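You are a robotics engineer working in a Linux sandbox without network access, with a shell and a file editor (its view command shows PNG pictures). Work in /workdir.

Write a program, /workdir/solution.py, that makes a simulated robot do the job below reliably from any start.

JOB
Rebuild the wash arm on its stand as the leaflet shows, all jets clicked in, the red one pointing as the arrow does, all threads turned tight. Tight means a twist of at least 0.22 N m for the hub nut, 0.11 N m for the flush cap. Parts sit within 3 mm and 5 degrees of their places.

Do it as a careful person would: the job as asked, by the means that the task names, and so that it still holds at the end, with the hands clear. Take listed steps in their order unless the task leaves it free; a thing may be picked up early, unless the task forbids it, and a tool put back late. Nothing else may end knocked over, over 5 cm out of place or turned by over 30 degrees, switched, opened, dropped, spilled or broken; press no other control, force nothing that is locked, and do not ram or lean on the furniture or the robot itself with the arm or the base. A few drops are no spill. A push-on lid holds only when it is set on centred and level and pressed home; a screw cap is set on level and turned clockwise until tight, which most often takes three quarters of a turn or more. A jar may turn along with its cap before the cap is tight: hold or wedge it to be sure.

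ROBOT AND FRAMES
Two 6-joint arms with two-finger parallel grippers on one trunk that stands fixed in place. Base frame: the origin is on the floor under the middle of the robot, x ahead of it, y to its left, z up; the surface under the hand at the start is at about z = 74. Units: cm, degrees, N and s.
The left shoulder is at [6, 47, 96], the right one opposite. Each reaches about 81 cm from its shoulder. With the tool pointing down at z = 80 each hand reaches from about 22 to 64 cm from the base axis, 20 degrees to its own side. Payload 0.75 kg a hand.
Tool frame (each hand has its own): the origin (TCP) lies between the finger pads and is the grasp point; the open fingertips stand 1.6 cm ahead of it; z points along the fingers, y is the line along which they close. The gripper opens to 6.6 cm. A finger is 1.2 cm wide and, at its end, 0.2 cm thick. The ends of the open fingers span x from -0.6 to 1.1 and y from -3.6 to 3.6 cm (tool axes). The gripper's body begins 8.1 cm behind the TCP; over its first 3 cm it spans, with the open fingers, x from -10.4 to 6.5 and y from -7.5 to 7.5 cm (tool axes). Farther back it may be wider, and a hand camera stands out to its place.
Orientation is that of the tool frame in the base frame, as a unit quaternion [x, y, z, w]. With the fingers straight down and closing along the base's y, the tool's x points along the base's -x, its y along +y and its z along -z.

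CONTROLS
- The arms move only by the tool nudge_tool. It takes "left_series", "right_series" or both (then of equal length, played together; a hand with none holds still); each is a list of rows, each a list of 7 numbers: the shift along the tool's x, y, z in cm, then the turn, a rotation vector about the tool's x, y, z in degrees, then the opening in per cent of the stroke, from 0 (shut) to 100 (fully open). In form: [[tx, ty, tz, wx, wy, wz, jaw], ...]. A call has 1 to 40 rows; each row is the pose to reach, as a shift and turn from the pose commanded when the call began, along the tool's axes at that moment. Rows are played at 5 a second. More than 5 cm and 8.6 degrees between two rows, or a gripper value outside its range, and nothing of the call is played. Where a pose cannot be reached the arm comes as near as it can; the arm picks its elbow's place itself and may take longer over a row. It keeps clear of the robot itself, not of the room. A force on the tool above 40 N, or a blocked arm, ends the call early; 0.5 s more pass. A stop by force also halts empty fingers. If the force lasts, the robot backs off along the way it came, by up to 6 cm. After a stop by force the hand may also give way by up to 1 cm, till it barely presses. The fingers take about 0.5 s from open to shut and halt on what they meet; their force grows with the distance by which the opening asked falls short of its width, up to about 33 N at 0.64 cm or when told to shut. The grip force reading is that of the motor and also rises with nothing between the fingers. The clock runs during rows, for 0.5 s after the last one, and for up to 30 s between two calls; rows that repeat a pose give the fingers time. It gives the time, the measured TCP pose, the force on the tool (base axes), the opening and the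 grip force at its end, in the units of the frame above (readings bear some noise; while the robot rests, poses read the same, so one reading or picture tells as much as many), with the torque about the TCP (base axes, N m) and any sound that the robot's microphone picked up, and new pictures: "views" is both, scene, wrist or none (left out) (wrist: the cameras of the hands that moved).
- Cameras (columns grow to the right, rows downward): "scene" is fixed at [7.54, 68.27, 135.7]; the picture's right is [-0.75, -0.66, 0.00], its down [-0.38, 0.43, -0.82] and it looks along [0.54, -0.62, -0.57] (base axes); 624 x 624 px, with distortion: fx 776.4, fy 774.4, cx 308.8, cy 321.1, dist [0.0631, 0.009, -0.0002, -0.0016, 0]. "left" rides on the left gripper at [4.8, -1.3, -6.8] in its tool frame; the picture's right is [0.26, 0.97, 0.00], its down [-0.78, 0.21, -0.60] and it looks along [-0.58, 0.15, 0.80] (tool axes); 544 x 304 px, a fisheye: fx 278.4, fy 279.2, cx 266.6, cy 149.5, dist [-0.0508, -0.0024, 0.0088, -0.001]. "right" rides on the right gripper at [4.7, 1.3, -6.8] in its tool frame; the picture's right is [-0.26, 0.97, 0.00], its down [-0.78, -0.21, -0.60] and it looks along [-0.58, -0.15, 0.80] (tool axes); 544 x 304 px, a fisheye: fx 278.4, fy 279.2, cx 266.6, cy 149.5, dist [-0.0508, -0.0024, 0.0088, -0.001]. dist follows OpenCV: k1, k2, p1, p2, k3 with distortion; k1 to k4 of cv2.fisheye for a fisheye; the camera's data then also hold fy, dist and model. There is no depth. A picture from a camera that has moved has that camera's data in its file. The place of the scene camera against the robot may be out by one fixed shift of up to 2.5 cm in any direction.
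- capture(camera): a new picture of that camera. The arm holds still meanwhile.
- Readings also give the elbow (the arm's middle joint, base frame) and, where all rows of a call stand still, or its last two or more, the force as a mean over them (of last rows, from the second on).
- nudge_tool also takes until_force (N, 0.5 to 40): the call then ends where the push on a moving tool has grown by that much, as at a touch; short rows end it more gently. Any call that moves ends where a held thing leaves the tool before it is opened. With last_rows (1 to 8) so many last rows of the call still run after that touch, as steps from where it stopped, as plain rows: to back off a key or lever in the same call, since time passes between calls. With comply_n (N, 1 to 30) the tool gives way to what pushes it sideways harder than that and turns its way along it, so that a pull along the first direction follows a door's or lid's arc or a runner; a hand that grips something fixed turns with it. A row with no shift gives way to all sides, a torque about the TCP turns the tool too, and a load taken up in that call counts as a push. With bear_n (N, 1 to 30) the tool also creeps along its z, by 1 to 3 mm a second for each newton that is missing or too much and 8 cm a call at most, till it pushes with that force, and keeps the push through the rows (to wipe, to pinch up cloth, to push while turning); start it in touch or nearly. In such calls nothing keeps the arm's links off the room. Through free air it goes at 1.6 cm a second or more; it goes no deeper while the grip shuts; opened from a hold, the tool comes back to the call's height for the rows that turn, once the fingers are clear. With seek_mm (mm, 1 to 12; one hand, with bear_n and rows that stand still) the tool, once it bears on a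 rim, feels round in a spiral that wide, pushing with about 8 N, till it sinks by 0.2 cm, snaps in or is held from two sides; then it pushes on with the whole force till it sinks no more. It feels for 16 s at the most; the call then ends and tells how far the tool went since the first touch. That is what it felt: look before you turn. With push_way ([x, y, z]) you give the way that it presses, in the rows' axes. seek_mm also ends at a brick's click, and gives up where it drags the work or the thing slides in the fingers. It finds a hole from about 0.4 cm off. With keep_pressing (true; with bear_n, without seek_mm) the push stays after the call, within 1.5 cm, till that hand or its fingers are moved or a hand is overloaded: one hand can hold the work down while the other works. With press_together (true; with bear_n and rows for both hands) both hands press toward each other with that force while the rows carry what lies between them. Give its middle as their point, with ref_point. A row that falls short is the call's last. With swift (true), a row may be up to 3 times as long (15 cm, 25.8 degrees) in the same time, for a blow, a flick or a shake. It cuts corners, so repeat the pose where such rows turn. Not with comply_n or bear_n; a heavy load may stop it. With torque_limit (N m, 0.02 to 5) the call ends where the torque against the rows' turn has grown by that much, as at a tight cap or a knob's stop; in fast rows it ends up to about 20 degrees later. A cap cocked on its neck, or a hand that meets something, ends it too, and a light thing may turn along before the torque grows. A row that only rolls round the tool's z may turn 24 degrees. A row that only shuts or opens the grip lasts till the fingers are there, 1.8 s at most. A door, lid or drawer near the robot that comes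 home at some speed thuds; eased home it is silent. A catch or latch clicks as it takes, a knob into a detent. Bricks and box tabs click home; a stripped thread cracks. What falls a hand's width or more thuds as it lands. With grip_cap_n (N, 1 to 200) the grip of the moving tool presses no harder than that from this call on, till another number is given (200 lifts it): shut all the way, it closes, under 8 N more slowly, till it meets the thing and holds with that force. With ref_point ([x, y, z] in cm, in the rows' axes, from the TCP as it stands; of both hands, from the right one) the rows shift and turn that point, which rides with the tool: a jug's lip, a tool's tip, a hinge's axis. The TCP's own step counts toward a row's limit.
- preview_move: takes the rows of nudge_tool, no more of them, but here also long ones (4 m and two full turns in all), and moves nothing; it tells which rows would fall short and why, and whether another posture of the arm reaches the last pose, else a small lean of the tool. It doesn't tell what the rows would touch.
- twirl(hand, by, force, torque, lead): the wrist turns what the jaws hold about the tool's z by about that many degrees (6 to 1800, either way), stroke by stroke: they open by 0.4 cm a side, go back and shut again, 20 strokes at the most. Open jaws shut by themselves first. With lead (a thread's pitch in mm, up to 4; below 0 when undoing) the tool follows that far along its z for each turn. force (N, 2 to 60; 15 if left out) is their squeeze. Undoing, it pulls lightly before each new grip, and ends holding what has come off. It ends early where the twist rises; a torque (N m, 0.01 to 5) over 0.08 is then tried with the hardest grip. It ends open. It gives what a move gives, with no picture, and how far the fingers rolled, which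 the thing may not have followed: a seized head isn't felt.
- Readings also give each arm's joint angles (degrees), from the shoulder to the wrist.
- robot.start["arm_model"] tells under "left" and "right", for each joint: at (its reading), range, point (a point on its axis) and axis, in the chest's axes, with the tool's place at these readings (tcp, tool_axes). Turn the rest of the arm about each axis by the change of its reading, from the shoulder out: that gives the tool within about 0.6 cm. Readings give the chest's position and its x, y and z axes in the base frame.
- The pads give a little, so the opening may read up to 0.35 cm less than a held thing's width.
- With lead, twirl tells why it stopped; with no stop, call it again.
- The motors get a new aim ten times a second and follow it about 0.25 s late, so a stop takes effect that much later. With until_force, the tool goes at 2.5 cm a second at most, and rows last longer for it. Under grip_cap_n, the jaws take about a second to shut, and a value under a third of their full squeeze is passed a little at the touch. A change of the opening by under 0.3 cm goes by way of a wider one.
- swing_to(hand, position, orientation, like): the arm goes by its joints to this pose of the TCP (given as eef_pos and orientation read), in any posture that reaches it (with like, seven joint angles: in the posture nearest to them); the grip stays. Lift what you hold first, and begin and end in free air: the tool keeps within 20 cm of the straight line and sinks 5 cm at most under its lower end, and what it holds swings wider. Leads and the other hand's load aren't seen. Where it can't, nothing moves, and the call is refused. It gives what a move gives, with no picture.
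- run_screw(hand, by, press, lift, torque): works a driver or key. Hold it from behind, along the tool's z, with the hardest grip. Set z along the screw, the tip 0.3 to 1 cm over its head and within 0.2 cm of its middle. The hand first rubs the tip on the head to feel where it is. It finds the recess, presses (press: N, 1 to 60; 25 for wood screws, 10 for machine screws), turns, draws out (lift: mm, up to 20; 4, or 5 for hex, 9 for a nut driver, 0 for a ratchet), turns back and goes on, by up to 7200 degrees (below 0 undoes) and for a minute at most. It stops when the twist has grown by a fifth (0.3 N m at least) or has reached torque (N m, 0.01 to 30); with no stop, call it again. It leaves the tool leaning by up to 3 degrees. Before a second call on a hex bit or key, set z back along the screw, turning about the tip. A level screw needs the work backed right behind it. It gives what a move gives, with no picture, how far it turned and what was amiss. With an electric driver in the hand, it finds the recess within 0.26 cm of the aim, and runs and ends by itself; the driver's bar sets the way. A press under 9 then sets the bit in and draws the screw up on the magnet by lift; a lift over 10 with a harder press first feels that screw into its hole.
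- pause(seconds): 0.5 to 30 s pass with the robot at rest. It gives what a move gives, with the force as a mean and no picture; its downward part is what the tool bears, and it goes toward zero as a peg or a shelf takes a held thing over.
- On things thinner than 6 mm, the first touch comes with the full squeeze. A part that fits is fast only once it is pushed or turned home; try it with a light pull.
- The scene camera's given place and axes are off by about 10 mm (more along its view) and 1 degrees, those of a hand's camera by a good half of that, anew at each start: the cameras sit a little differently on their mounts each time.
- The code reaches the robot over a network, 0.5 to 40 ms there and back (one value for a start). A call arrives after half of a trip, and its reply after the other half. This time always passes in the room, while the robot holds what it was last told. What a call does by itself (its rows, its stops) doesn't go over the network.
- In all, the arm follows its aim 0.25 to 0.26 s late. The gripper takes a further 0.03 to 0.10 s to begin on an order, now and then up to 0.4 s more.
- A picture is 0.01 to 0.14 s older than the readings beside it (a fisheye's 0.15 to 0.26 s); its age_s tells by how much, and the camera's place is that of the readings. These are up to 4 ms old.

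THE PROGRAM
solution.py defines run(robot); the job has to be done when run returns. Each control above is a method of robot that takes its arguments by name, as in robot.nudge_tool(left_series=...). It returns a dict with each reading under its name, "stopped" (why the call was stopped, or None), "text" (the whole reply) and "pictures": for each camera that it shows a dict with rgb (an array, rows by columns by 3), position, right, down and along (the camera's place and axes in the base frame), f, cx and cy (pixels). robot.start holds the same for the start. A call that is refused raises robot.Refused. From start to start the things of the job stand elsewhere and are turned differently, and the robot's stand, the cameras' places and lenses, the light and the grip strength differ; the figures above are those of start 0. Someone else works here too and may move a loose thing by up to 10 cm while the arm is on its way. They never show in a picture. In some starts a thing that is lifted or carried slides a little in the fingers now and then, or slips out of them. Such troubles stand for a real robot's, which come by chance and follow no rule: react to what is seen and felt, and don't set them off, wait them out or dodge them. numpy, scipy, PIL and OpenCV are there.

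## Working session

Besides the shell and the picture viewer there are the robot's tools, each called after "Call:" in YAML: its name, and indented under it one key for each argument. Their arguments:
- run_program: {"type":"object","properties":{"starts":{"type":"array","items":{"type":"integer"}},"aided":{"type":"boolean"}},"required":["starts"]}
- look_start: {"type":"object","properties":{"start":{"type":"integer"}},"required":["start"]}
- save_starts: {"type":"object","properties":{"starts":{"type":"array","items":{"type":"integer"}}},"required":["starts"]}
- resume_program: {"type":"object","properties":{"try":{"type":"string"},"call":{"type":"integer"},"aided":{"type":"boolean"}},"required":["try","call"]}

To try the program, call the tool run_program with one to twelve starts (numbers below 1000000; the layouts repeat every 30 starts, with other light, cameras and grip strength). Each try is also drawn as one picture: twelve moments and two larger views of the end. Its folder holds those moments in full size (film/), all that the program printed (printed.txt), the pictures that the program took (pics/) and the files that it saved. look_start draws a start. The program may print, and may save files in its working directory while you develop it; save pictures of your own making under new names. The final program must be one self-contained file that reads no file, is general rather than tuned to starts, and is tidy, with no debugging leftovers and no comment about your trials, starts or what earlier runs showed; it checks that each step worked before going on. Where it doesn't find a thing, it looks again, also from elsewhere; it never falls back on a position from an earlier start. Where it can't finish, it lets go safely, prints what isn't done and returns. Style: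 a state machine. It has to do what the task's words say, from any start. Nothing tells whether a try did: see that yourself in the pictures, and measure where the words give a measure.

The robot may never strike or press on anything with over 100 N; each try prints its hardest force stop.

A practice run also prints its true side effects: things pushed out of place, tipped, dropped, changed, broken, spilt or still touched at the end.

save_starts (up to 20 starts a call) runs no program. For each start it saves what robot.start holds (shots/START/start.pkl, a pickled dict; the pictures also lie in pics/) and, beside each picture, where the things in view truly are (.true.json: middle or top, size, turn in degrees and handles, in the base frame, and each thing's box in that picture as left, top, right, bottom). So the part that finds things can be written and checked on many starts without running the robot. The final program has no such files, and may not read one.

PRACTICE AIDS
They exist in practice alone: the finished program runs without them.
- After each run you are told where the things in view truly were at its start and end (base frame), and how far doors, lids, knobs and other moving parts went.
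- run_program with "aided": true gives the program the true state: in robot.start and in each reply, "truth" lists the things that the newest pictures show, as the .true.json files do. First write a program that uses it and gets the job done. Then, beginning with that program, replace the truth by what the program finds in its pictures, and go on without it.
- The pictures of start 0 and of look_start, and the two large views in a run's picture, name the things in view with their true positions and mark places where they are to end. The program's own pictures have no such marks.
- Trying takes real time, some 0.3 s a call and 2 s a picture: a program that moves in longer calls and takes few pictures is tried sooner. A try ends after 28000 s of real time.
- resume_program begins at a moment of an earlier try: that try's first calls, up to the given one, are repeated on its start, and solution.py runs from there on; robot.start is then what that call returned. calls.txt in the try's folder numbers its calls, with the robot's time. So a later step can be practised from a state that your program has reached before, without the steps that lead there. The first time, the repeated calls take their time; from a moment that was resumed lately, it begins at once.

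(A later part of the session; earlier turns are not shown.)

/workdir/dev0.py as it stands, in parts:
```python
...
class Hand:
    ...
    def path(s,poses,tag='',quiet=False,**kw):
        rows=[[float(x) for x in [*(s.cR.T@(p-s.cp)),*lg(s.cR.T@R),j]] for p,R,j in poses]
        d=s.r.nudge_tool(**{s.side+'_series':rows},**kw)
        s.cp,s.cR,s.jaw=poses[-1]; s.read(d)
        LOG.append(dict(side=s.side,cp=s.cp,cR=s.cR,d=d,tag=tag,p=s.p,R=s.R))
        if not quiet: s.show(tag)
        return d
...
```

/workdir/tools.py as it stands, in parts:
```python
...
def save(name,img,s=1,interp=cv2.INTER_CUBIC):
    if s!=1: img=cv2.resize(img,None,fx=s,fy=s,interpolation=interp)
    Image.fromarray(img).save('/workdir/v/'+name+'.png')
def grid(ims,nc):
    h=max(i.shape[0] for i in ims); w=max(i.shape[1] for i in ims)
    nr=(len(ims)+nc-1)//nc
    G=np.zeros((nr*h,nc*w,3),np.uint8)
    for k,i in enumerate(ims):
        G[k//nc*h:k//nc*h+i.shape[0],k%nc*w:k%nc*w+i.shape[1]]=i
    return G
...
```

Call:
run_program:
  starts: [234,235,244,249,252,254,255,257,259,261,266,268]

```text
start 234: the program ran to its end; ended at 3511 s after 1349 calls; force stops 0; side effects: none; picture: runs/040_start234/film.png
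truly, at the start (base frame, cm): service stand middle [50.7, -2.4, 78.7], turned -164.0 degrees; bearing bush middle [39.8, 35.1, 76.0], turned -25.0 degrees; wash arm middle [53.8, 27.3, 77.0], turned -2.0 degrees; thrust washer middle [59.9, 44.3, 74.4], turned 15.0 degrees; hub nut middle [38.9, 14.5, 75.0], turned -165.0 degrees; flush cap middle [34.1, -19.3, 75.1], turned -31.0 degrees; flush cap middle [49.3, -44.2, 75.1], turned 12.0 degrees; spray jet middle [35.5, -34.0, 75.4], turned -76.0 degrees; spray jet middle [40.8, -15.7, 75.4], turned 7.0 degrees; spray jet middle [60.4, -40.8, 75.4], turned -106.0 degrees; spray jet middle [35.8, -30.5, 75.4], turned -61.0 degrees; spray jet middle [50.4, -39.6, 76.2], turned -99.0 degrees; drive jet middle [64.2, -39.5, 75.4], turned 92.0 degrees; jet board middle [52.0, -31.0, 74.9], turned -90.0 degrees; arm board middle [57.1, 28.4, 74.7], turned -92.0 degrees
truly, at the end (base frame, cm): service stand middle [37.8, 6.8, 78.7], turned -152.0 degrees; bearing bush middle [37.8, 6.9, 78.9], turned -67.0 degrees; wash arm middle [37.9, 6.9, 80.0], turned -151.0 degrees; hub nut middle [37.8, 6.8, 82.9], turned 53.0 degrees; flush cap middle [50.4, 13.7, 81.3], turned 142.0 degrees; flush cap middle [31.0, 26.7, 75.1], turned 173.0 degrees; spray jet middle [35.5, -34.0, 75.4], turned -76.0 degrees; spray jet middle [40.8, -15.7, 75.4], turned 7.0 degrees; spray jet middle [60.4, -40.8, 75.4], turned -106.0 degrees; spray jet middle [35.8, -30.5, 75.4], turned -61.0 degrees; spray jet middle [50.4, -39.6, 76.2], turned -99.0 degrees; drive jet middle [64.2, -39.5, 75.4], turned 92.0 degrees; jet board middle [52.0, -31.0, 74.9], turned -90.0 degrees; arm board middle [57.1, 28.4, 74.7], turned -92.0 degrees
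wash arm, insert: the wash arm doesn't go on
flush cap, screw: the fingers have shut to 0.01 cm on the flush cap
flush cap, screw: the flush cap doesn't get tight
flush cap, screw: the flush cap doesn't get tight
flush cap, screw: the flush cap doesn't get tight
flush cap, screw: the flush cap doesn't get tight
flush cap, screw: the flush cap doesn't get tight
flush cap, insert: the stand isn't where it was
Not done: flush cap, spray jet, spray jet, spray jet, spray jet, spray jet, drive jet

start 235: the program ran to its end; ended at 1685 s after 942 calls; force stops 0; side effects: none; picture: runs/040_start235/film.png
truly, at the start (base frame, cm): service stand middle [52.4, -6.1, 78.7], turned 99.0 degrees; bearing bush middle [37.5, 10.6, 75.5], turned -102.0 degrees; wash arm middle [58.8, 39.0, 76.5], turned -90.0 degrees; thrust washer middle [37.6, 43.5, 74.4], turned 97.0 degrees; hub nut middle [47.7, 31.2, 75.8], turned -4.0 degrees; flush cap middle [35.3, -27.3, 75.1], turned -26.0 degrees; flush cap middle [38.5, -44.4, 75.1], turned -70.0 degrees; spray jet middle [69.0, -36.7, 74.8], turned 88.0 degrees; spray jet middle [48.0, -27.6, 76.2], turned -84.0 degrees; spray jet middle [37.2, -20.2, 75.4], turned -76.0 degrees; spray jet middle [43.6, -43.4, 75.4], turned -81.0 degrees; spray jet middle [36.7, -9.3, 75.4], turned 83.0 degrees; drive jet middle [40.8, 3.1, 75.4], turned 176.0 degrees; jet board middle [52.0, -31.0, 74.9], turned -90.0 degrees; arm board middle [59.1, 29.1, 74.7], turned -90.0 degrees
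truly, at the end (base frame, cm): service stand middle [30.1, -3.9, 78.7], turned 94.0 degrees; wash arm middle [30.2, -4.0, 80.0], turned -86.0 degrees; thrust washer middle [30.1, -3.9, 81.5], turned 40.0 degrees; hub nut middle [30.1, -3.9, 82.9], turned -73.0 degrees; flush cap middle [29.1, 10.2, 81.3], turned -92.0 degrees; flush cap middle [31.2, -18.3, 81.3], turned -89.0 degrees; spray jet middle [30.7, -11.5, 80.7], turned 165.0 degrees; spray jet middle [29.9, 0.5, 80.7], turned -34.0 degrees; spray jet middle [29.6, 3.5, 80.7], turned -35.0 degrees; spray jet middle [30.5, -8.5, 80.7], turned -23.0 degrees; spray jet middle [29.4, 6.5, 80.7], turned -67.0 degrees; drive jet middle [30.5, -14.5, 80.6], turned -84.0 degrees; jet board middle [52.0, -31.0, 74.9], turned -90.0 degrees; arm board middle [59.1, 29.1, 74.7], turned -90.0 degrees
The wash arm is rebuilt.

start 244: the program ran to its end; ended at 2000 s after 1323 calls; force stops 0; side effects: none; picture: runs/040_start244/film.png
truly, at the start (base frame, cm): service stand middle [38.5, 1.8, 78.7], turned -176.0 degrees; bearing bush middle [47.7, 13.4, 75.5], turned -127.0 degrees; wash arm middle [64.8, 37.3, 76.5], turned -62.0 degrees; thrust washer middle [44.6, 19.3, 75.0], turned 101.0 degrees; hub nut middle [47.3, 43.0, 75.0], turned 154.0 degrees; flush cap middle [39.2, -9.8, 75.1], turned 152.0 degrees; flush cap middle [71.2, -30.4, 75.1], turned 177.0 degrees; spray jet middle [40.0, -33.7, 75.4], turned -160.0 degrees; spray jet middle [47.4, -20.2, 75.4], turned 75.0 degrees; spray jet middle [53.1, -25.2, 76.2], turned 125.0 degrees; spray jet middle [56.2, -20.7, 75.4], turned 9.0 degrees; spray jet middle [65.5, -34.7, 75.4], turned 113.0 degrees; drive jet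 middle [43.9, -15.6, 75.4], turned -158.0 degrees; arm board middle [57.0, 29.0, 74.7], turned -90.0 degrees; jet board middle [52.0, -31.0, 74.9], turned -90.0 degrees
truly, at the end (base frame, cm): service stand middle [37.8, 13.7, 78.7], turned -175.0 degrees; wash arm middle [37.8, 13.7, 80.0], turned -175.0 degrees; thrust washer middle [37.7, 13.7, 81.5], turned 72.0 degrees; hub nut middle [37.8, 13.7, 82.9], turned 93.0 degrees; flush cap middle [52.0, 14.9, 81.3], turned -62.0 degrees; flush cap middle [23.5, 12.4, 81.2], turned 72.0 degrees; spray jet middle [33.3, 13.3, 80.7], turned -80.0 degrees; spray jet middle [48.2, 14.6, 80.7], turned -111.0 degrees; spray jet middle [42.3, 14.1, 80.7], turned 53.0 degrees; spray jet middle [45.3, 14.3, 80.7], turned -177.0 degrees; spray jet middle [30.3, 13.0, 80.7], turned 177.0 degrees; drive jet middle [27.3, 13.2, 80.6], turned -175.0 degrees; jet board middle [52.0, -31.0, 74.9], turned -90.0 degrees; arm board middle [57.0, 29.0, 74.7], turned -90.0 degrees
The wash arm is rebuilt.

start 249: the program ran to its end; ended at 2562 s after 1652 calls; force stops 0; side effects: none; picture: runs/040_start249/film.png
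truly, at the start (base frame, cm): service stand middle [44.1, -9.2, 78.7], turned -34.0 degrees; bearing bush middle [62.5, 21.2, 76.3], turned 111.0 degrees; wash arm middle [39.4, 28.7, 76.5], turned -45.0 degrees; thrust washer middle [68.8, 25.2, 75.2], turned 58.0 degrees; hub nut middle [56.9, 34.5, 75.0], turned -142.0 degrees; flush cap middle [35.3, -24.1, 75.1], turned 1.0 degrees; flush cap middle [50.0, -43.6, 75.9], turned -151.0 degrees; spray jet middle [50.0, -26.4, 75.4], turned 49.0 degrees; spray jet middle [52.1, -54.2, 74.8], turned -4.0 degrees; spray jet middle [62.6, -21.4, 75.4], turned -89.0 degrees; spray jet middle [39.5, -32.3, 75.4], turned 116.0 degrees; spray jet middle [44.5, -54.5, 75.4], turned 51.0 degrees; drive jet middle [68.4, -38.4, 75.4], turned 122.0 degrees; jet board middle [52.0, -41.0, 74.9], turned -90.0 degrees; arm board middle [54.8, 19.3, 74.7], turned -90.0 degrees
truly, at the end (base frame, cm): service stand middle [40.1, 2.9, 79.0], turned -37.0 degrees; bearing bush middle [40.1, 2.9, 79.2], turned 119.0 degrees; wash arm middle [40.0, 2.8, 80.3], turned -37.0 degrees; thrust washer middle [68.9, 25.2, 75.2], turned 58.0 degrees; hub nut middle [56.9, 34.5, 75.0], turned -142.0 degrees; flush cap middle [35.3, -24.1, 75.1], turned 1.0 degrees; flush cap middle [50.0, -43.6, 75.9], turned -151.0 degrees; spray jet middle [50.0, -26.4, 75.4], turned 49.0 degrees; spray jet middle [52.1, -54.2, 74.8], turned -4.0 degrees; spray jet middle [62.6, -21.4, 75.4], turned -89.0 degrees; spray jet middle [39.5, -32.3, 75.4], turned 116.0 degrees; spray jet middle [44.5, -54.5, 75.4], turned 51.0 degrees; drive jet middle [68.4, -38.4, 75.4], turned 122.0 degrees; jet board middle [52.0, -41.0, 74.9], turned -90.0 degrees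; folded teal t-shirt middle [47.4, 77.6, 76.9], turned -89.0 degrees; folded teal t-shirt middle [49.1, 78.1, 74.9], turned -91.0 degrees
bearing bush, insert: the bearing bush doesn't go on
bearing bush, insert: the bearing bush doesn't go on
bearing bush, insert: the bearing bush doesn't go on
bearing bush, insert: the bearing bush doesn't go on
bearing bush, insert: the bearing bush doesn't go on
bearing bush, insert: the bearing bush doesn't go on
wash arm, check: the wash arm doesn't sit
wash arm, search: the stand or the wash arm is nowhere to be seen
wash arm, search: the stand or the wash arm is nowhere to be seen
wash arm, search: the stand or the wash arm is nowhere to be seen
wash arm, search: the stand or the wash arm is nowhere to be seen
wash arm, search: the stand or the wash arm is nowhere to be seen
wash arm, search: the stand or the wash arm is nowhere to be seen
Not done: wash arm, thrust washer, hub nut, flush cap, flush cap, spray jet, spray jet, spray jet, spray jet, spray jet, drive jet

start 252: the program ran to its end; ended at 1677 s after 976 calls; force stops 0; side effects: none; picture: runs/040_start252/film.png
truly, at the start (base frame, cm): service stand middle [41.7, 0.5, 78.7], turned 1.0 degrees; bearing bush middle [29.7, 13.7, 75.5], turned -148.0 degrees; wash arm middle [71.9, 26.4, 76.5], turned 10.0 degrees; thrust washer middle [42.5, 27.7, 75.0], turned -94.0 degrees; hub nut middle [39.8, 34.1, 75.0], turned 176.0 degrees; flush cap middle [64.4, -37.1, 75.3], turned 84.0 degrees; flush cap middle [61.9, -20.5, 75.1], turned 102.0 degrees; spray jet middle [43.5, -26.3, 75.4], turned -25.0 degrees; spray jet middle [48.4, -21.7, 75.4], turned -177.0 degrees; spray jet middle [38.7, -32.0, 75.4], turned 40.0 degrees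; spray jet middle [50.6, -25.2, 75.4], turned 178.0 degrees; spray jet middle [47.6, -49.1, 75.4], turned 102.0 degrees; drive jet middle [38.2, -42.8, 75.4], turned -14.0 degrees; jet board middle [52.0, -36.0, 74.9], turned -90.0 degrees; arm board middle [59.5, 25.9, 74.7], turned -90.0 degrees
truly, at the end (base frame, cm): service stand middle [38.9, -16.1, 78.7], turned 17.0 degrees; bearing bush middle [38.8, -16.1, 78.9], turned 180.0 degrees; wash arm middle [38.9, -16.1, 80.0], turned 17.0 degrees; thrust washer middle [38.8, -16.1, 81.5], turned 28.0 degrees; hub nut middle [38.9, -16.1, 82.9], turned -98.0 degrees; flush cap middle [52.6, -12.0, 81.2], turned 86.0 degrees; flush cap middle [25.2, -20.3, 81.3], turned -136.0 degrees; spray jet middle [34.6, -17.4, 80.7], turned -6.0 degrees; spray jet middle [28.8, -19.2, 80.7], turned -110.0 degrees; spray jet middle [31.7, -18.3, 80.7], turned 71.0 degrees; spray jet middle [43.2, -14.8, 80.7], turned 139.0 degrees; spray jet middle [46.1, -13.9, 80.7], turned 146.0 degrees; drive jet middle [49.0, -13.5, 80.6], turned 15.0 degrees; jet board middle [52.0, -36.0, 74.9], turned -90.0 degrees; arm board middle [58.8, 25.8, 74.7], turned -90.0 degrees
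The wash arm is rebuilt.

start 254: the program ran to its end; ended at 1417 s after 844 calls; force stops 0; side effects: none; picture: runs/040_start254/film.png
truly, at the start (base frame, cm): service stand middle [47.2, 5.0, 78.7], turned -93.0 degrees; bearing bush middle [67.1, 37.4, 76.3], turned 0.0 degrees; wash arm middle [57.0, 24.0, 77.1], turned 0.0 degrees; thrust washer middle [35.3, 18.2, 74.4], turned -114.0 degrees; hub nut middle [47.9, 41.5, 75.0], turned -125.0 degrees; flush cap middle [40.1, -10.0, 75.1], turned 92.0 degrees; flush cap middle [59.7, -23.9, 75.9], turned -92.0 degrees; spray jet middle [48.5, -16.7, 75.4], turned -126.0 degrees; spray jet middle [54.0, -17.7, 75.4], turned -140.0 degrees; spray jet middle [62.0, -43.6, 75.4], turned -99.0 degrees; spray jet middle [67.1, -27.8, 75.4], turned 39.0 degrees; spray jet middle [59.4, -13.0, 75.4], turned -83.0 degrees; drive jet middle [40.5, -37.0, 75.6], turned -101.0 degrees; jet board middle [52.0, -31.0, 74.9], turned -90.0 degrees; arm board middle [57.0, 29.0, 74.7], turned -90.0 degrees
truly, at the end (base frame, cm): service stand middle [28.7, -4.6, 78.7], turned -101.0 degrees; wash arm middle [28.7, -4.6, 80.0], turned 78.0 degrees; thrust washer middle [28.7, -4.6, 81.5], turned -144.0 degrees; hub nut middle [28.7, -4.6, 82.9], turned 157.0 degrees; flush cap middle [25.8, -18.6, 81.3], turned -7.0 degrees; flush cap middle [31.6, 9.4, 81.3], turned 94.0 degrees; spray jet middle [26.6, -14.9, 80.7], turned -107.0 degrees; spray jet middle [27.8, -9.0, 80.7], turned -113.0 degrees; spray jet middle [27.2, -11.9, 80.7], turned -63.0 degrees; spray jet middle [30.2, 2.8, 80.7], turned 88.0 degrees; spray jet middle [29.6, -0.2, 80.7], turned -43.0 degrees; drive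 jet middle [31.2, 5.6, 80.6], turned 80.0 degrees; jet board middle [52.0, -31.0, 74.9], turned -90.0 degrees; arm board middle [57.0, 29.0, 74.7], turned -90.0 degrees
The wash arm is rebuilt.

start 255: the program ran to its end; ended at 1462 s after 806 calls; force stops 0; side effects: none; picture: runs/040_start255/film.png
truly, at the start (base frame, cm): service stand middle [55.2, 4.4, 78.7], turned 74.0 degrees; bearing bush middle [54.4, 45.8, 75.5], turned 27.0 degrees; wash arm middle [46.2, 35.9, 76.6], turned -87.0 degrees; thrust washer middle [33.0, 12.8, 74.4], turned 147.0 degrees; hub nut middle [71.1, 20.7, 75.8], turned -91.0 degrees; flush cap middle [42.0, -41.3, 75.5], turned -51.0 degrees; flush cap middle [57.0, -30.6, 75.9], turned -54.0 degrees; spray jet middle [56.0, -39.1, 76.2], turned -87.0 degrees; spray jet middle [57.3, -43.9, 75.4], turned 103.0 degrees; spray jet middle [59.1, -22.3, 76.2], turned 124.0 degrees; spray jet middle [35.2, -37.6, 75.4], turned -102.0 degrees; spray jet middle [44.7, -2.1, 75.4], turned 179.0 degrees; drive jet middle [55.4, -12.0, 75.4], turned 122.0 degrees; jet board middle [52.0, -31.0, 74.9], turned -90.0 degrees; arm board middle [57.0, 29.0, 74.7], turned -90.0 degrees
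truly, at the end (base frame, cm): service stand middle [32.0, -3.3, 78.7], turned 67.0 degrees; wash arm middle [32.1, -3.4, 80.0], turned -113.0 degrees; thrust washer middle [32.1, -3.3, 81.5], turned -138.0 degrees; hub nut middle [32.0, -3.3, 82.9], turned -100.0 degrees; flush cap middle [26.4, -16.5, 81.3], turned 163.0 degrees; flush cap middle [37.7, 9.8, 81.3], turned 122.0 degrees; spray jet middle [30.3, -7.5, 80.7], turned -33.0 degrees; spray jet middle [29.1, -10.3, 80.7], turned 158.0 degrees; spray jet middle [35.0, 3.5, 80.7], turned 10.0 degrees; spray jet middle [33.8, 0.8, 80.7], turned -63.0 degrees; spray jet middle [36.2, 6.3, 80.7], turned 1.0 degrees; drive jet middle [27.5, -12.8, 80.6], turned -112.0 degrees; jet board middle [52.0, -31.0, 74.9], turned -90.0 degrees; arm board middle [57.0, 29.0, 74.7], turned -90.0 degrees
The wash arm is rebuilt.

start 257: the program ran to its end; ended at 1647 s after 926 calls; force stops 0; side effects: none; picture: runs/040_start257/film.png
truly, at the start (base frame, cm): service stand middle [49.1, -3.7, 78.7], turned -80.0 degrees; bearing bush middle [62.1, -9.3, 75.5], turned -164.0 degrees; wash arm middle [43.8, 13.8, 76.8], turned 2.0 degrees; thrust washer middle [44.0, 24.4, 75.2], turned -161.0 degrees; hub nut middle [68.3, 19.8, 75.8], turned -114.0 degrees; flush cap middle [36.8, -23.2, 75.1], turned 135.0 degrees; flush cap middle [64.9, -18.8, 75.1], turned 11.0 degrees; spray jet middle [58.7, -18.6, 75.4], turned 57.0 degrees; spray jet middle [44.6, -46.9, 76.4], turned -35.0 degrees; spray jet middle [60.5, -30.1, 75.4], turned -16.0 degrees; spray jet middle [42.1, -31.2, 74.9], turned -161.0 degrees; spray jet middle [65.5, -40.4, 75.4], turned -27.0 degrees; drive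 jet middle [60.5, -36.5, 76.2], turned -42.0 degrees; arm board middle [57.0, 19.0, 74.7], turned -90.0 degrees; jet board middle [51.7, -41.6, 74.9], turned -90.0 degrees
truly, at the end (base frame, cm): service stand middle [30.8, -3.2, 78.7], turned -74.0 degrees; wash arm middle [30.8, -3.4, 80.0], turned -74.0 degrees; thrust washer middle [30.8, -3.2, 81.5], turned 160.0 degrees; hub nut middle [30.8, -3.2, 82.9], turned 101.0 degrees; flush cap middle [26.9, 10.4, 81.3], turned -169.0 degrees; flush cap middle [34.7, -17.1, 81.2], turned 150.0 degrees; spray jet middle [28.0, 6.7, 80.7], turned 104.0 degrees; spray jet middle [32.9, -10.6, 80.7], turned 15.0 degrees; spray jet middle [28.8, 3.9, 80.7], turned 4.0 degrees; spray jet middle [32.1, -7.7, 80.7], turned -163.0 degrees; spray jet middle [29.6, 1.0, 80.7], turned 42.0 degrees; drive jet middle [33.3, -13.6, 80.6], turned -73.0 degrees; jet board middle [51.7, -41.5, 74.9], turned -91.0 degrees; folded teal t-shirt middle [47.4, 77.6, 76.9], turned -89.0 degrees; folded teal t-shirt middle [49.1, 78.1, 74.9], turned -91.0 degrees
The wash arm is rebuilt.

start 259: the program ran to its end; ended at 1603 s after 923 calls; force stops 0; side effects: none; picture: runs/040_start259/film.png
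truly, at the start (base frame, cm): service stand middle [58.7, -11.4, 78.7], turned -16.0 degrees; bearing bush middle [48.2, 9.2, 75.5], turned -134.0 degrees; wash arm middle [53.9, 22.8, 76.9], turned 153.0 degrees; thrust washer middle [47.1, 37.5, 74.4], turned -54.0 degrees; hub nut middle [76.1, 28.1, 75.8], turned -148.0 degrees; flush cap middle [68.5, -34.7, 75.6], turned 26.0 degrees; flush cap middle [33.2, -47.9, 75.1], turned -125.0 degrees; spray jet middle [50.0, -25.3, 75.4], turned -74.0 degrees; spray jet middle [56.1, -51.4, 75.5], turned -83.0 degrees; spray jet middle [62.5, -22.5, 75.4], turned -19.0 degrees; spray jet middle [40.8, -18.5, 75.4], turned -117.0 degrees; spray jet middle [57.9, -51.1, 74.8], turned -174.0 degrees; drive jet middle [61.5, -45.5, 75.4], turned 92.0 degrees; jet board middle [57.0, -36.0, 74.9], turned -90.0 degrees; arm board middle [62.2, 23.5, 74.7], turned -91.0 degrees
truly, at the end (base frame, cm): service stand middle [38.7, -8.9, 78.7], turned -23.0 degrees; bearing bush middle [38.8, -8.9, 78.9], turned 59.0 degrees; wash arm middle [38.8, -8.9, 80.0], turned 157.0 degrees; thrust washer middle [38.8, -9.0, 81.5], turned -152.0 degrees; hub nut middle [38.7, -8.9, 82.9], turned -59.0 degrees; flush cap middle [25.7, -3.3, 81.2], turned -40.0 degrees; flush cap middle [52.0, -14.6, 81.3], turned 80.0 degrees; spray jet middle [45.7, -11.9, 80.7], turned -94.0 degrees; spray jet middle [42.9, -10.7, 80.7], turned -63.0 degrees; spray jet middle [34.7, -7.2, 80.7], turned 15.0 degrees; spray jet middle [48.5, -13.1, 80.7], turned -119.0 degrees; spray jet middle [31.9, -6.0, 80.7], turned -99.0 degrees; drive jet middle [29.3, -4.4, 80.6], turned 157.0 degrees; jet board middle [57.0, -36.0, 74.9], turned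 -90.0 degrees
The wash arm is rebuilt.

start 261: the program ran to its end; ended at 1153 s after 648 calls; force stops 0; side effects: none; picture: runs/040_start261/film.png
truly, at the start (base frame, cm): service stand middle [40.2, 0.7, 78.7], turned -40.0 degrees; bearing bush middle [50.3, 15.9, 75.5], turned -149.0 degrees; wash arm middle [47.6, 29.5, 76.5], turned 154.0 degrees; thrust washer middle [40.9, 15.1, 74.4], turned 148.0 degrees; hub nut middle [51.9, 44.6, 75.0], turned 103.0 degrees; flush cap middle [56.9, -24.0, 75.9], turned 83.0 degrees; flush cap middle [32.4, -41.9, 75.1], turned 20.0 degrees; spray jet middle [65.7, -22.7, 75.4], turned -102.0 degrees; spray jet middle [66.4, -27.8, 75.4], turned -145.0 degrees; spray jet middle [66.1, -33.6, 75.4], turned -178.0 degrees; spray jet middle [52.2, -44.3, 75.4], turned 176.0 degrees; spray jet middle [36.2, -26.6, 75.4], turned -162.0 degrees; drive jet middle [60.6, -34.1, 76.2], turned 79.0 degrees; jet board middle [52.0, -31.0, 74.9], turned -90.0 degrees; arm board middle [57.0, 29.0, 74.7], turned -90.0 degrees
truly, at the end (base frame, cm): service stand middle [39.4, -4.1, 78.7], turned -45.0 degrees; bearing bush middle [39.4, -4.1, 78.9], turned -172.0 degrees; wash arm middle [39.4, -4.1, 80.0], turned 135.0 degrees; thrust washer middle [39.4, -4.1, 81.5], turned 101.0 degrees; hub nut middle [39.4, -4.1, 82.9], turned 47.0 degrees; flush cap middle [29.4, 6.0, 81.3], turned -109.0 degrees; flush cap middle [49.4, -14.3, 81.3], turned -169.0 degrees; spray jet middle [34.2, 1.2, 80.7], turned -63.0 degrees; spray jet middle [36.3, -0.9, 80.7], turned -130.0 degrees; spray jet middle [42.6, -7.4, 80.7], turned 144.0 degrees; spray jet middle [44.7, -9.5, 80.7], turned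 -157.0 degrees; spray jet middle [46.8, -11.6, 80.7], turned 180.0 degrees; drive jet middle [32.3, 3.6, 80.6], turned 135.0 degrees; jet board middle [52.0, -31.0, 74.9], turned -90.0 degrees; arm board middle [57.0, 29.0, 74.7], turned -90.0 degrees
The wash arm is rebuilt.

start 266: the program ran to its end; ended at 1431 s after 807 calls; force stops 0; side effects: none; picture: runs/040_start266/film.png
truly, at the start (base frame, cm): service stand middle [39.8, 2.8, 78.7], turned 149.0 degrees; bearing bush middle [46.6, 37.3, 76.3], turned -146.0 degrees; wash arm middle [62.7, 39.3, 76.5], turned -90.0 degrees; thrust washer middle [69.2, 34.5, 75.2], turned -67.0 degrees; hub nut middle [61.4, 17.6, 75.0], turned -1.0 degrees; flush cap middle [37.8, -33.8, 75.1], turned 141.0 degrees; flush cap middle [52.8, -41.8, 75.1], turned 94.0 degrees; spray jet middle [38.4, -25.9, 75.4], turned 104.0 degrees; spray jet middle [37.6, -40.5, 75.4], turned -141.0 degrees; spray jet middle [61.1, -13.6, 75.4], turned -46.0 degrees; spray jet middle [61.2, -43.9, 75.4], turned -73.0 degrees; spray jet middle [54.1, -32.3, 76.2], turned 128.0 degrees; drive jet middle [57.5, -44.2, 75.4], turned 37.0 degrees; jet board middle [53.6, -28.1, 74.9], turned -100.0 degrees; arm board middle [58.6, 29.6, 74.7], turned -88.0 degrees
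truly, at the end (base frame, cm): service stand middle [37.9, -4.6, 78.7], turned 144.0 degrees; bearing bush middle [38.0, -4.6, 78.9], turned 168.0 degrees; wash arm middle [38.0, -4.6, 80.0], turned 144.0 degrees; thrust washer middle [37.9, -4.7, 81.5], turned -152.0 degrees; hub nut middle [37.9, -4.6, 82.9], turned 113.0 degrees; flush cap middle [26.5, 3.8, 81.3], turned -97.0 degrees; spray jet middle [46.5, -10.9, 80.7], turned 110.0 degrees; spray jet middle [44.1, -9.1, 80.7], turned -107.0 degrees; spray jet middle [32.0, -0.2, 80.7], turned -41.0 degrees; spray jet middle [34.4, -2.0, 80.7], turned 13.0 degrees; spray jet middle [41.6, -7.3, 80.7], turned 152.0 degrees; drive jet middle [29.8, 1.9, 80.6], turned 144.0 degrees; jet board middle [53.6, -28.1, 74.9], turned -100.0 degrees; arm board middle [58.6, 29.6, 74.7], turned -88.0 degrees
The wash arm is rebuilt.

start 268: the program ran to its end; ended at 1723 s after 971 calls; force stops 0; side effects: none; picture: runs/040_start268/film.png
truly, at the start (base frame, cm): service stand middle [58.4, -5.8, 78.7], turned -74.0 degrees; bearing bush middle [53.9, 32.5, 76.3], turned 125.0 degrees; wash arm middle [49.7, 16.4, 75.7], turned 0.0 degrees; thrust washer middle [45.3, 37.7, 74.9], turned -13.0 degrees; hub nut middle [43.4, 28.3, 75.8], turned -68.0 degrees; flush cap middle [39.5, 2.4, 75.1], turned -154.0 degrees; flush cap middle [34.6, -18.8, 75.1], turned -115.0 degrees; spray jet middle [38.2, -5.1, 75.4], turned 131.0 degrees; spray jet middle [39.9, -41.9, 75.4], turned -96.0 degrees; spray jet middle [38.7, -25.0, 75.4], turned -149.0 degrees; spray jet middle [47.6, -30.3, 75.6], turned 82.0 degrees; spray jet middle [46.9, -41.7, 75.4], turned 151.0 degrees; drive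 jet middle [68.6, -37.4, 74.7], turned -152.0 degrees; jet board middle [52.0, -31.0, 74.9], turned -90.0 degrees; wash arm leaflet middle [78.4, -6.0, 87.3], turned -92.0 degrees
truly, at the end (base frame, cm): service stand middle [35.4, -0.6, 78.7], turned -63.0 degrees; wash arm middle [35.5, -0.7, 80.0], turned -63.0 degrees; thrust washer middle [35.4, -0.6, 81.5], turned -92.0 degrees; hub nut middle [35.4, -0.6, 82.9], turned -91.0 degrees; flush cap middle [29.1, 12.1, 81.3], turned 24.0 degrees; flush cap middle [41.9, -13.5, 81.2], turned -63.0 degrees; spray jet middle [30.8, 8.7, 80.7], turned -68.0 degrees; spray jet middle [33.5, 3.3, 80.7], turned -45.0 degrees; spray jet middle [32.1, 6.0, 80.7], turned -118.0 degrees; spray jet middle [38.9, -7.4, 80.7], turned -74.0 degrees; spray jet middle [37.5, -4.7, 80.7], turned 147.0 degrees; drive jet middle [39.8, -10.3, 80.6], turned -61.0 degrees; jet board middle [52.0, -31.0, 74.9], turned -90.0 degrees; arm board middle [58.3, 29.4, 74.7], turned -86.0 degrees
wash arm, insert: the wash arm doesn't go on
The wash arm is rebuilt.
```

```bash
cd /workdir; ls runs/040_start249 runs/040_start249/film; ls runs/040_start249/pics | wc -l; head -5 runs/040_start249/calls.txt | cut -c1-250
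```

```text
runs/040_start249:
calls.txt
film
film.png
pics
printed.txt
solution.py

runs/040_start249/film:
00_0s.png
01_58s.png
02_111s.png
03_212s.png
04_368s.png
05_571s.png
06_923s.png
07_1138s.png
08_1403s.png
09_1726s.png
10_2127s.png
11_2562s.png
730
1 2.7 s nudge_tool
2 4.5 s nudge_tool
3 10.6 s nudge_tool
4 11.6 s pause
5 11.6 s capture
```

View /workdir/runs/040_start249/film.png

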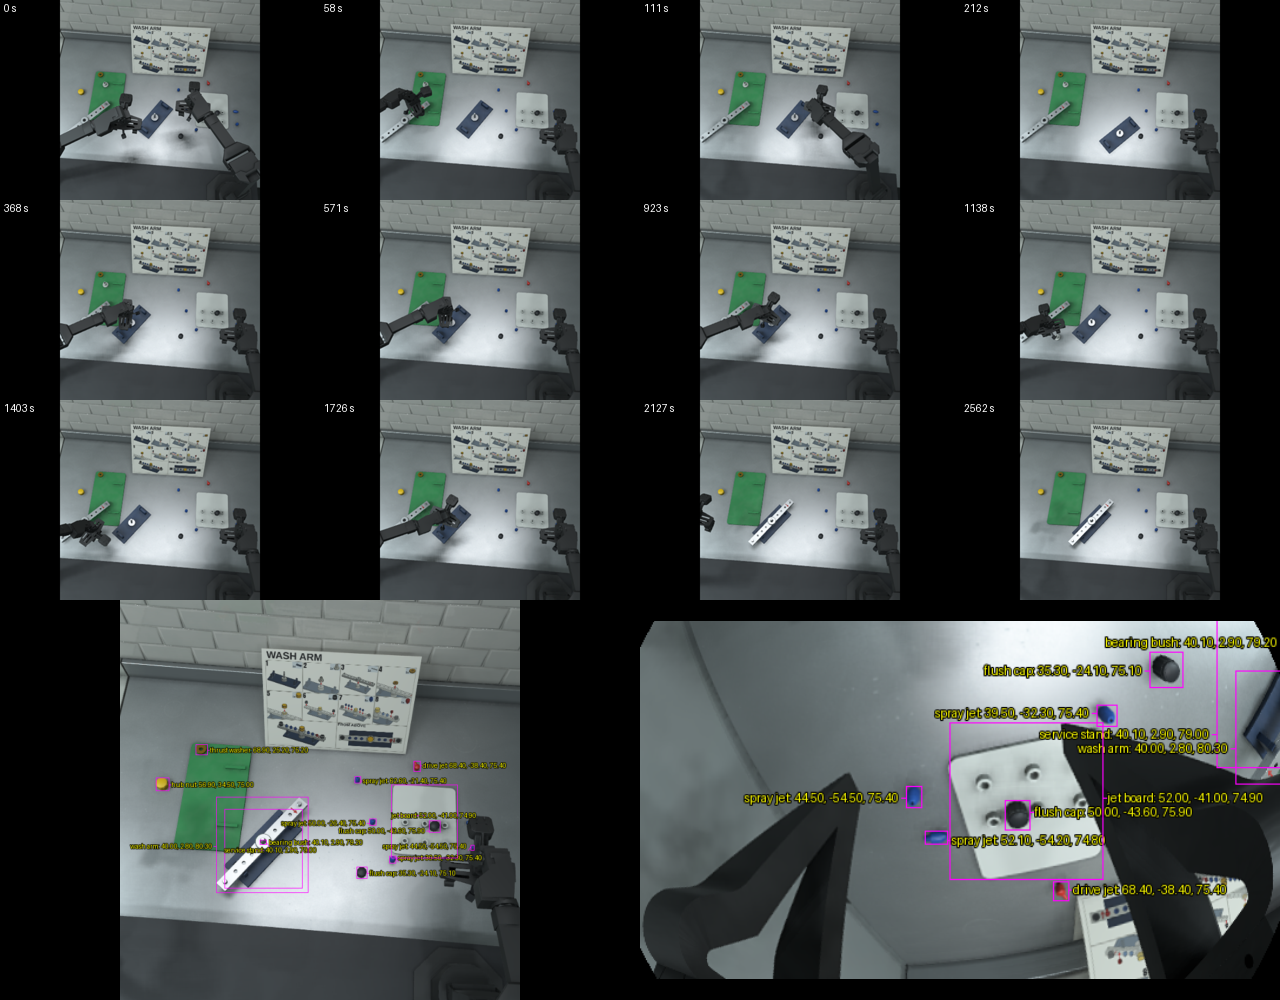

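View /workdir/runs/040_start234/film.png

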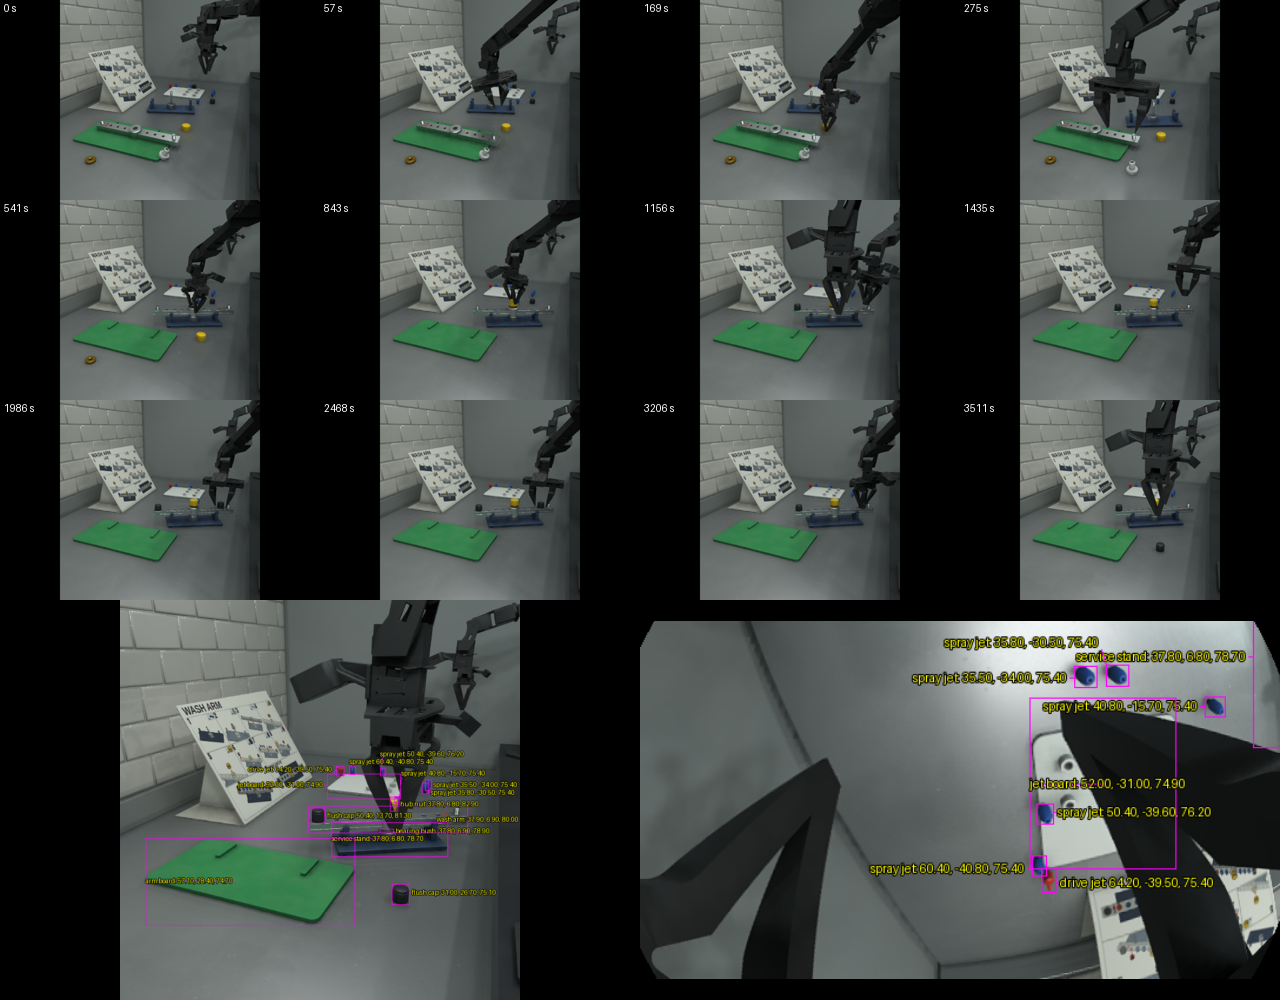

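```bash
cd /workdir && ls runs/040_start249/pics | head -6; ls runs/040_start249/pics | grep png | tr '\n' ' ' | cut -c1-1500; echo; grep -n capture runs/040_start249/calls.txt | sed -n '20,70p' | awk '{printf "%s:%s ", NR+19, $2}'; echo; cat runs/040_start249/pics/$(ls runs/040_start249/pics | grep json | sed -n 30p) | head -c 700; cat sh2.py
```

```text
000_left.json
000_left.png
000_right.json
000_right.png
000_scene.json
000_scene.png
000_left.png 000_right.png 000_scene.png 006_left.png 009_left.png 013_left.png 016_left.png 020_left.png 024_left.png 027_left.png 031_left.png 034_left.png 038_left.png 042_left.png 046_left.png 053_right.png 056_right.png 060_right.png 063_right.png 067_right.png 071_right.png 074_right.png 078_right.png 081_right.png 085_right.png 089_right.png 093_right.png 1003_left.png 1006_left.png 1009_left.png 100_left.png 1014_left.png 1020_left.png 1025_left.png 1030_left.png 1037_left.png 103_left.png 1045_left.png 1053_left.png 1056_left.png 1064_left.png 106_left.png 1070_left.png 1076_left.png 1082_left.png 1091_left.png 1097_left.png 1102_left.png 1108_left.png 110_left.png 1116_left.png 1122_left.png 1128_left.png 1134_left.png 113_left.png 1141_left.png 1151_left.png 1155_left.png 1159_left.png 1162_left.png 1165_left.png 1172_left.png 1178_left.png 117_left.png 1182_left.png 1188_left.png 1196_left.png 1200_left.png 1205_left.png 120_left.png 1211_left.png 1220_left.png 1226_left.png 1232_left.png 1237_left.png 123_left.png 1244_left.png 1247_left.png 1251_left.png 1255_left.png 1259_left.png 1262_left.png 1269_left.png 1272_left.png 127_left.png 1285_left.png 1288_left.png 1291_left.png 1297_left.png 1300_left.png 1303_left.png 1306_left.png 1309_left.png 130_left.png 1313_left.png 1316_left.png 1319_left.png 1322_left.png 1325_left.png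 1328_left.png 1331_left.png 1334_left.png 1337_left.png 1340_left.png 1347_right.png 134_left.png 1350_right.png 1353_right.png 1356_righ

20:96.8 21:99.5 22:104.3 23:112.5 24:117.5 25:161.2 26:164.8 27:167.8 28:170.5 29:175.1 30:179.5 31:183.4 32:186.6 33:189.4 34:194.1 35:202.4 36:207.4 37:221.1 38:224.6 39:227.6 40:230.3 41:234.9 42:239.3 43:243.3 44:246.4 45:249.2 46:254.0 47:262.1 48:267.1 49:304.1 50:308.5 51:326.6 52:331.6 53:336.8 54:354.0 55:358.2 56:377.1 57:382.3 58:387.2 59:400.0 60:404.2 61:408.0 62:411.4 63:418.2 64:440.0 65:444.5 66:448.5 67:452.0 68:457.2 69:466.9 70:475.1 
{"position": [35.73, 4.43, 97.8], "right": [0.1794, 0.9836, -0.0212], "down": [0.7972, -0.1326, 0.5891], "along": [0.5766, -0.1225, -0.8079], "f": 278.4, "cx": 266.6, "cy": 149.5, "fy": 279.2, "dist": [-0.0508, -0.0024, 0.0088, -0.001], "model": "fisheye", "age_s": 0.235}import sys,glob,cv2
from tools import grid,save
ims=[]
for a in sys.argv[1:]:
    run,n=a.split('#'); d=glob.glob(f'runs/{run}')[-1]
    f=sorted(glob.glob(f'{d}/dbg/{int(n):04d}_*'))[-1]; im=cv2.imread(f)[...,::-1].copy()
    im=cv2.resize(im,None,fx=.75,fy=.75,interpolation=cv2.INTER_AREA); cv2.putText(im,a[-9:],(5,25),0,.8,(255,255,0),2); ims.append(im)
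save('a',grid(ims,2))
```

```bash
cd /workdir && cat > sh3.py <<'EOF'
import sys,glob,cv2,os
from tools import grid,save
d=glob.glob(f'runs/{sys.argv[1]}')[-1]
lo,hi=int(sys.argv[2]),int(sys.argv[3]); step=int(sys.argv[4]) if len(sys.argv)>4 else 1
T={int(l.split()[0]):l.split()[1] for l in open(d+'/calls.txt')}
fs=sorted([(int(os.path.basename(f).split('_')[0]),f) for f in glob.glob(d+'/pics/*.png')])
fs=[(n,f) for n,f in fs if lo<=n<=hi][::step][:20]
s=float(sys.argv[5]) if len(sys.argv)>5 else .58
ims=[]
for n,f in fs:
    im=cv2.imread(f)[...,::-1].copy(); im=cv2.resize(im,None,fx=s,fy=s,interpolation=cv2.INTER_AREA)
    cv2.putText(im,f"{n} {os.path.basename(f)[-9:-4]} {T.get(n-1,'')}s",(3,14),0,.5,(255,255,0),1); ims.append(im)
save('a',grid(ims,int(1300//(544*s))))
EOF
python3 sh3.py '040*249' 95 260 1; ls runs/040_start249/pics | grep png | sort -n | sed -n '24,75p' | tr '\n' ' '
```

```text
081_right.png 085_right.png 089_right.png 093_right.png 100_left.png 103_left.png 106_left.png 110_left.png 113_left.png 117_left.png 120_left.png 123_left.png 127_left.png 130_left.png 134_left.png 137_left.png 143_right.png 147_right.png 150_right.png 153_right.png 156_right.png 160_right.png 163_right.png 166_right.png 169_right.png 173_right.png 176_right.png 180_right.png 184_right.png 188_right.png 202_right.png 205_right.png 208_right.png 213_left.png 217_left.png 227_left.png 230_left.png 234_left.png 238_left.png 242_left.png 247_left.png 250_left.png 253_left.png 263_left.png 267_left.png 271_left.png 274_left.png 277_left.png 285_left.png 291_left.png 297_left.png 304_left.png 
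```

View /workdir/v/a.png

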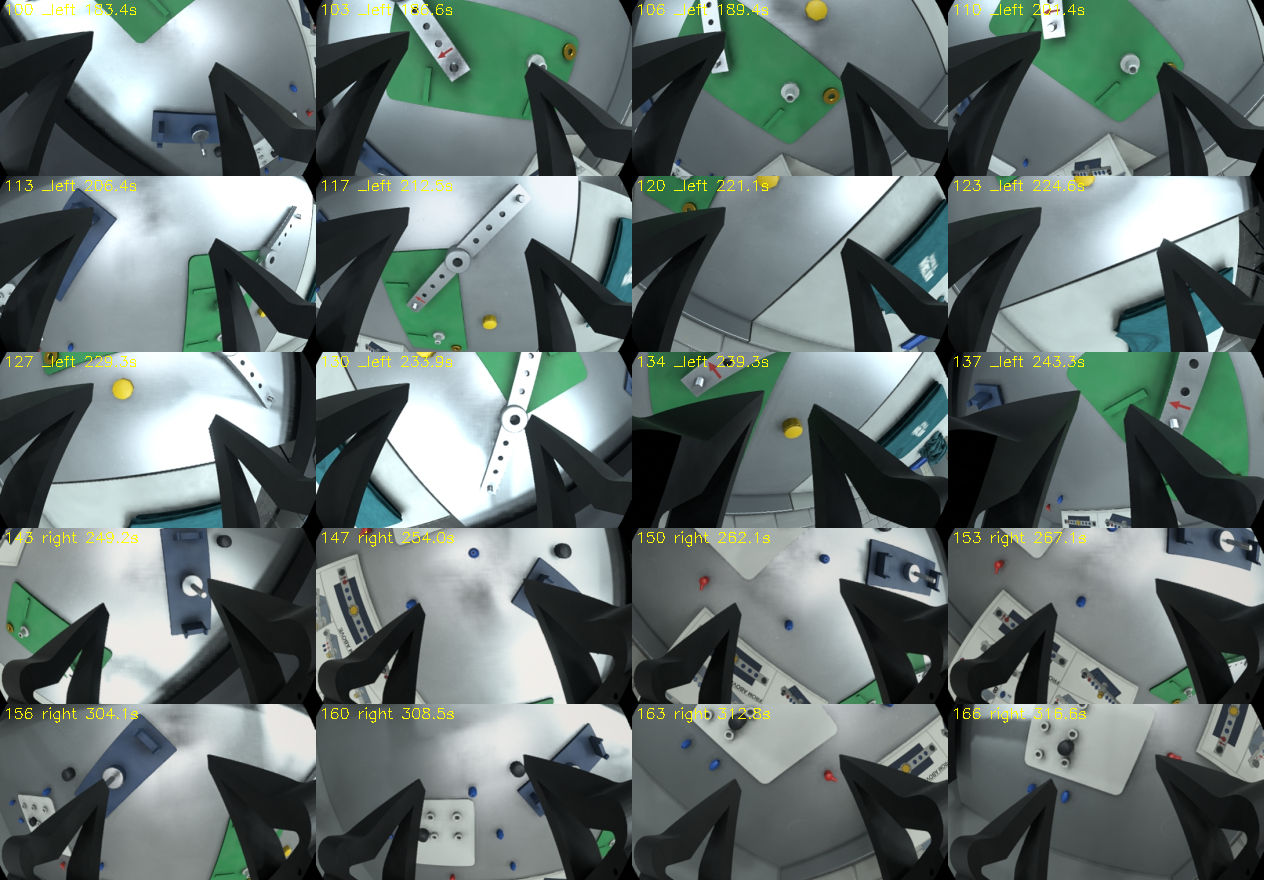

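```bash
cd /workdir && python3 sh3.py '040*249' 184 300 1
```

```text
(no output)
```

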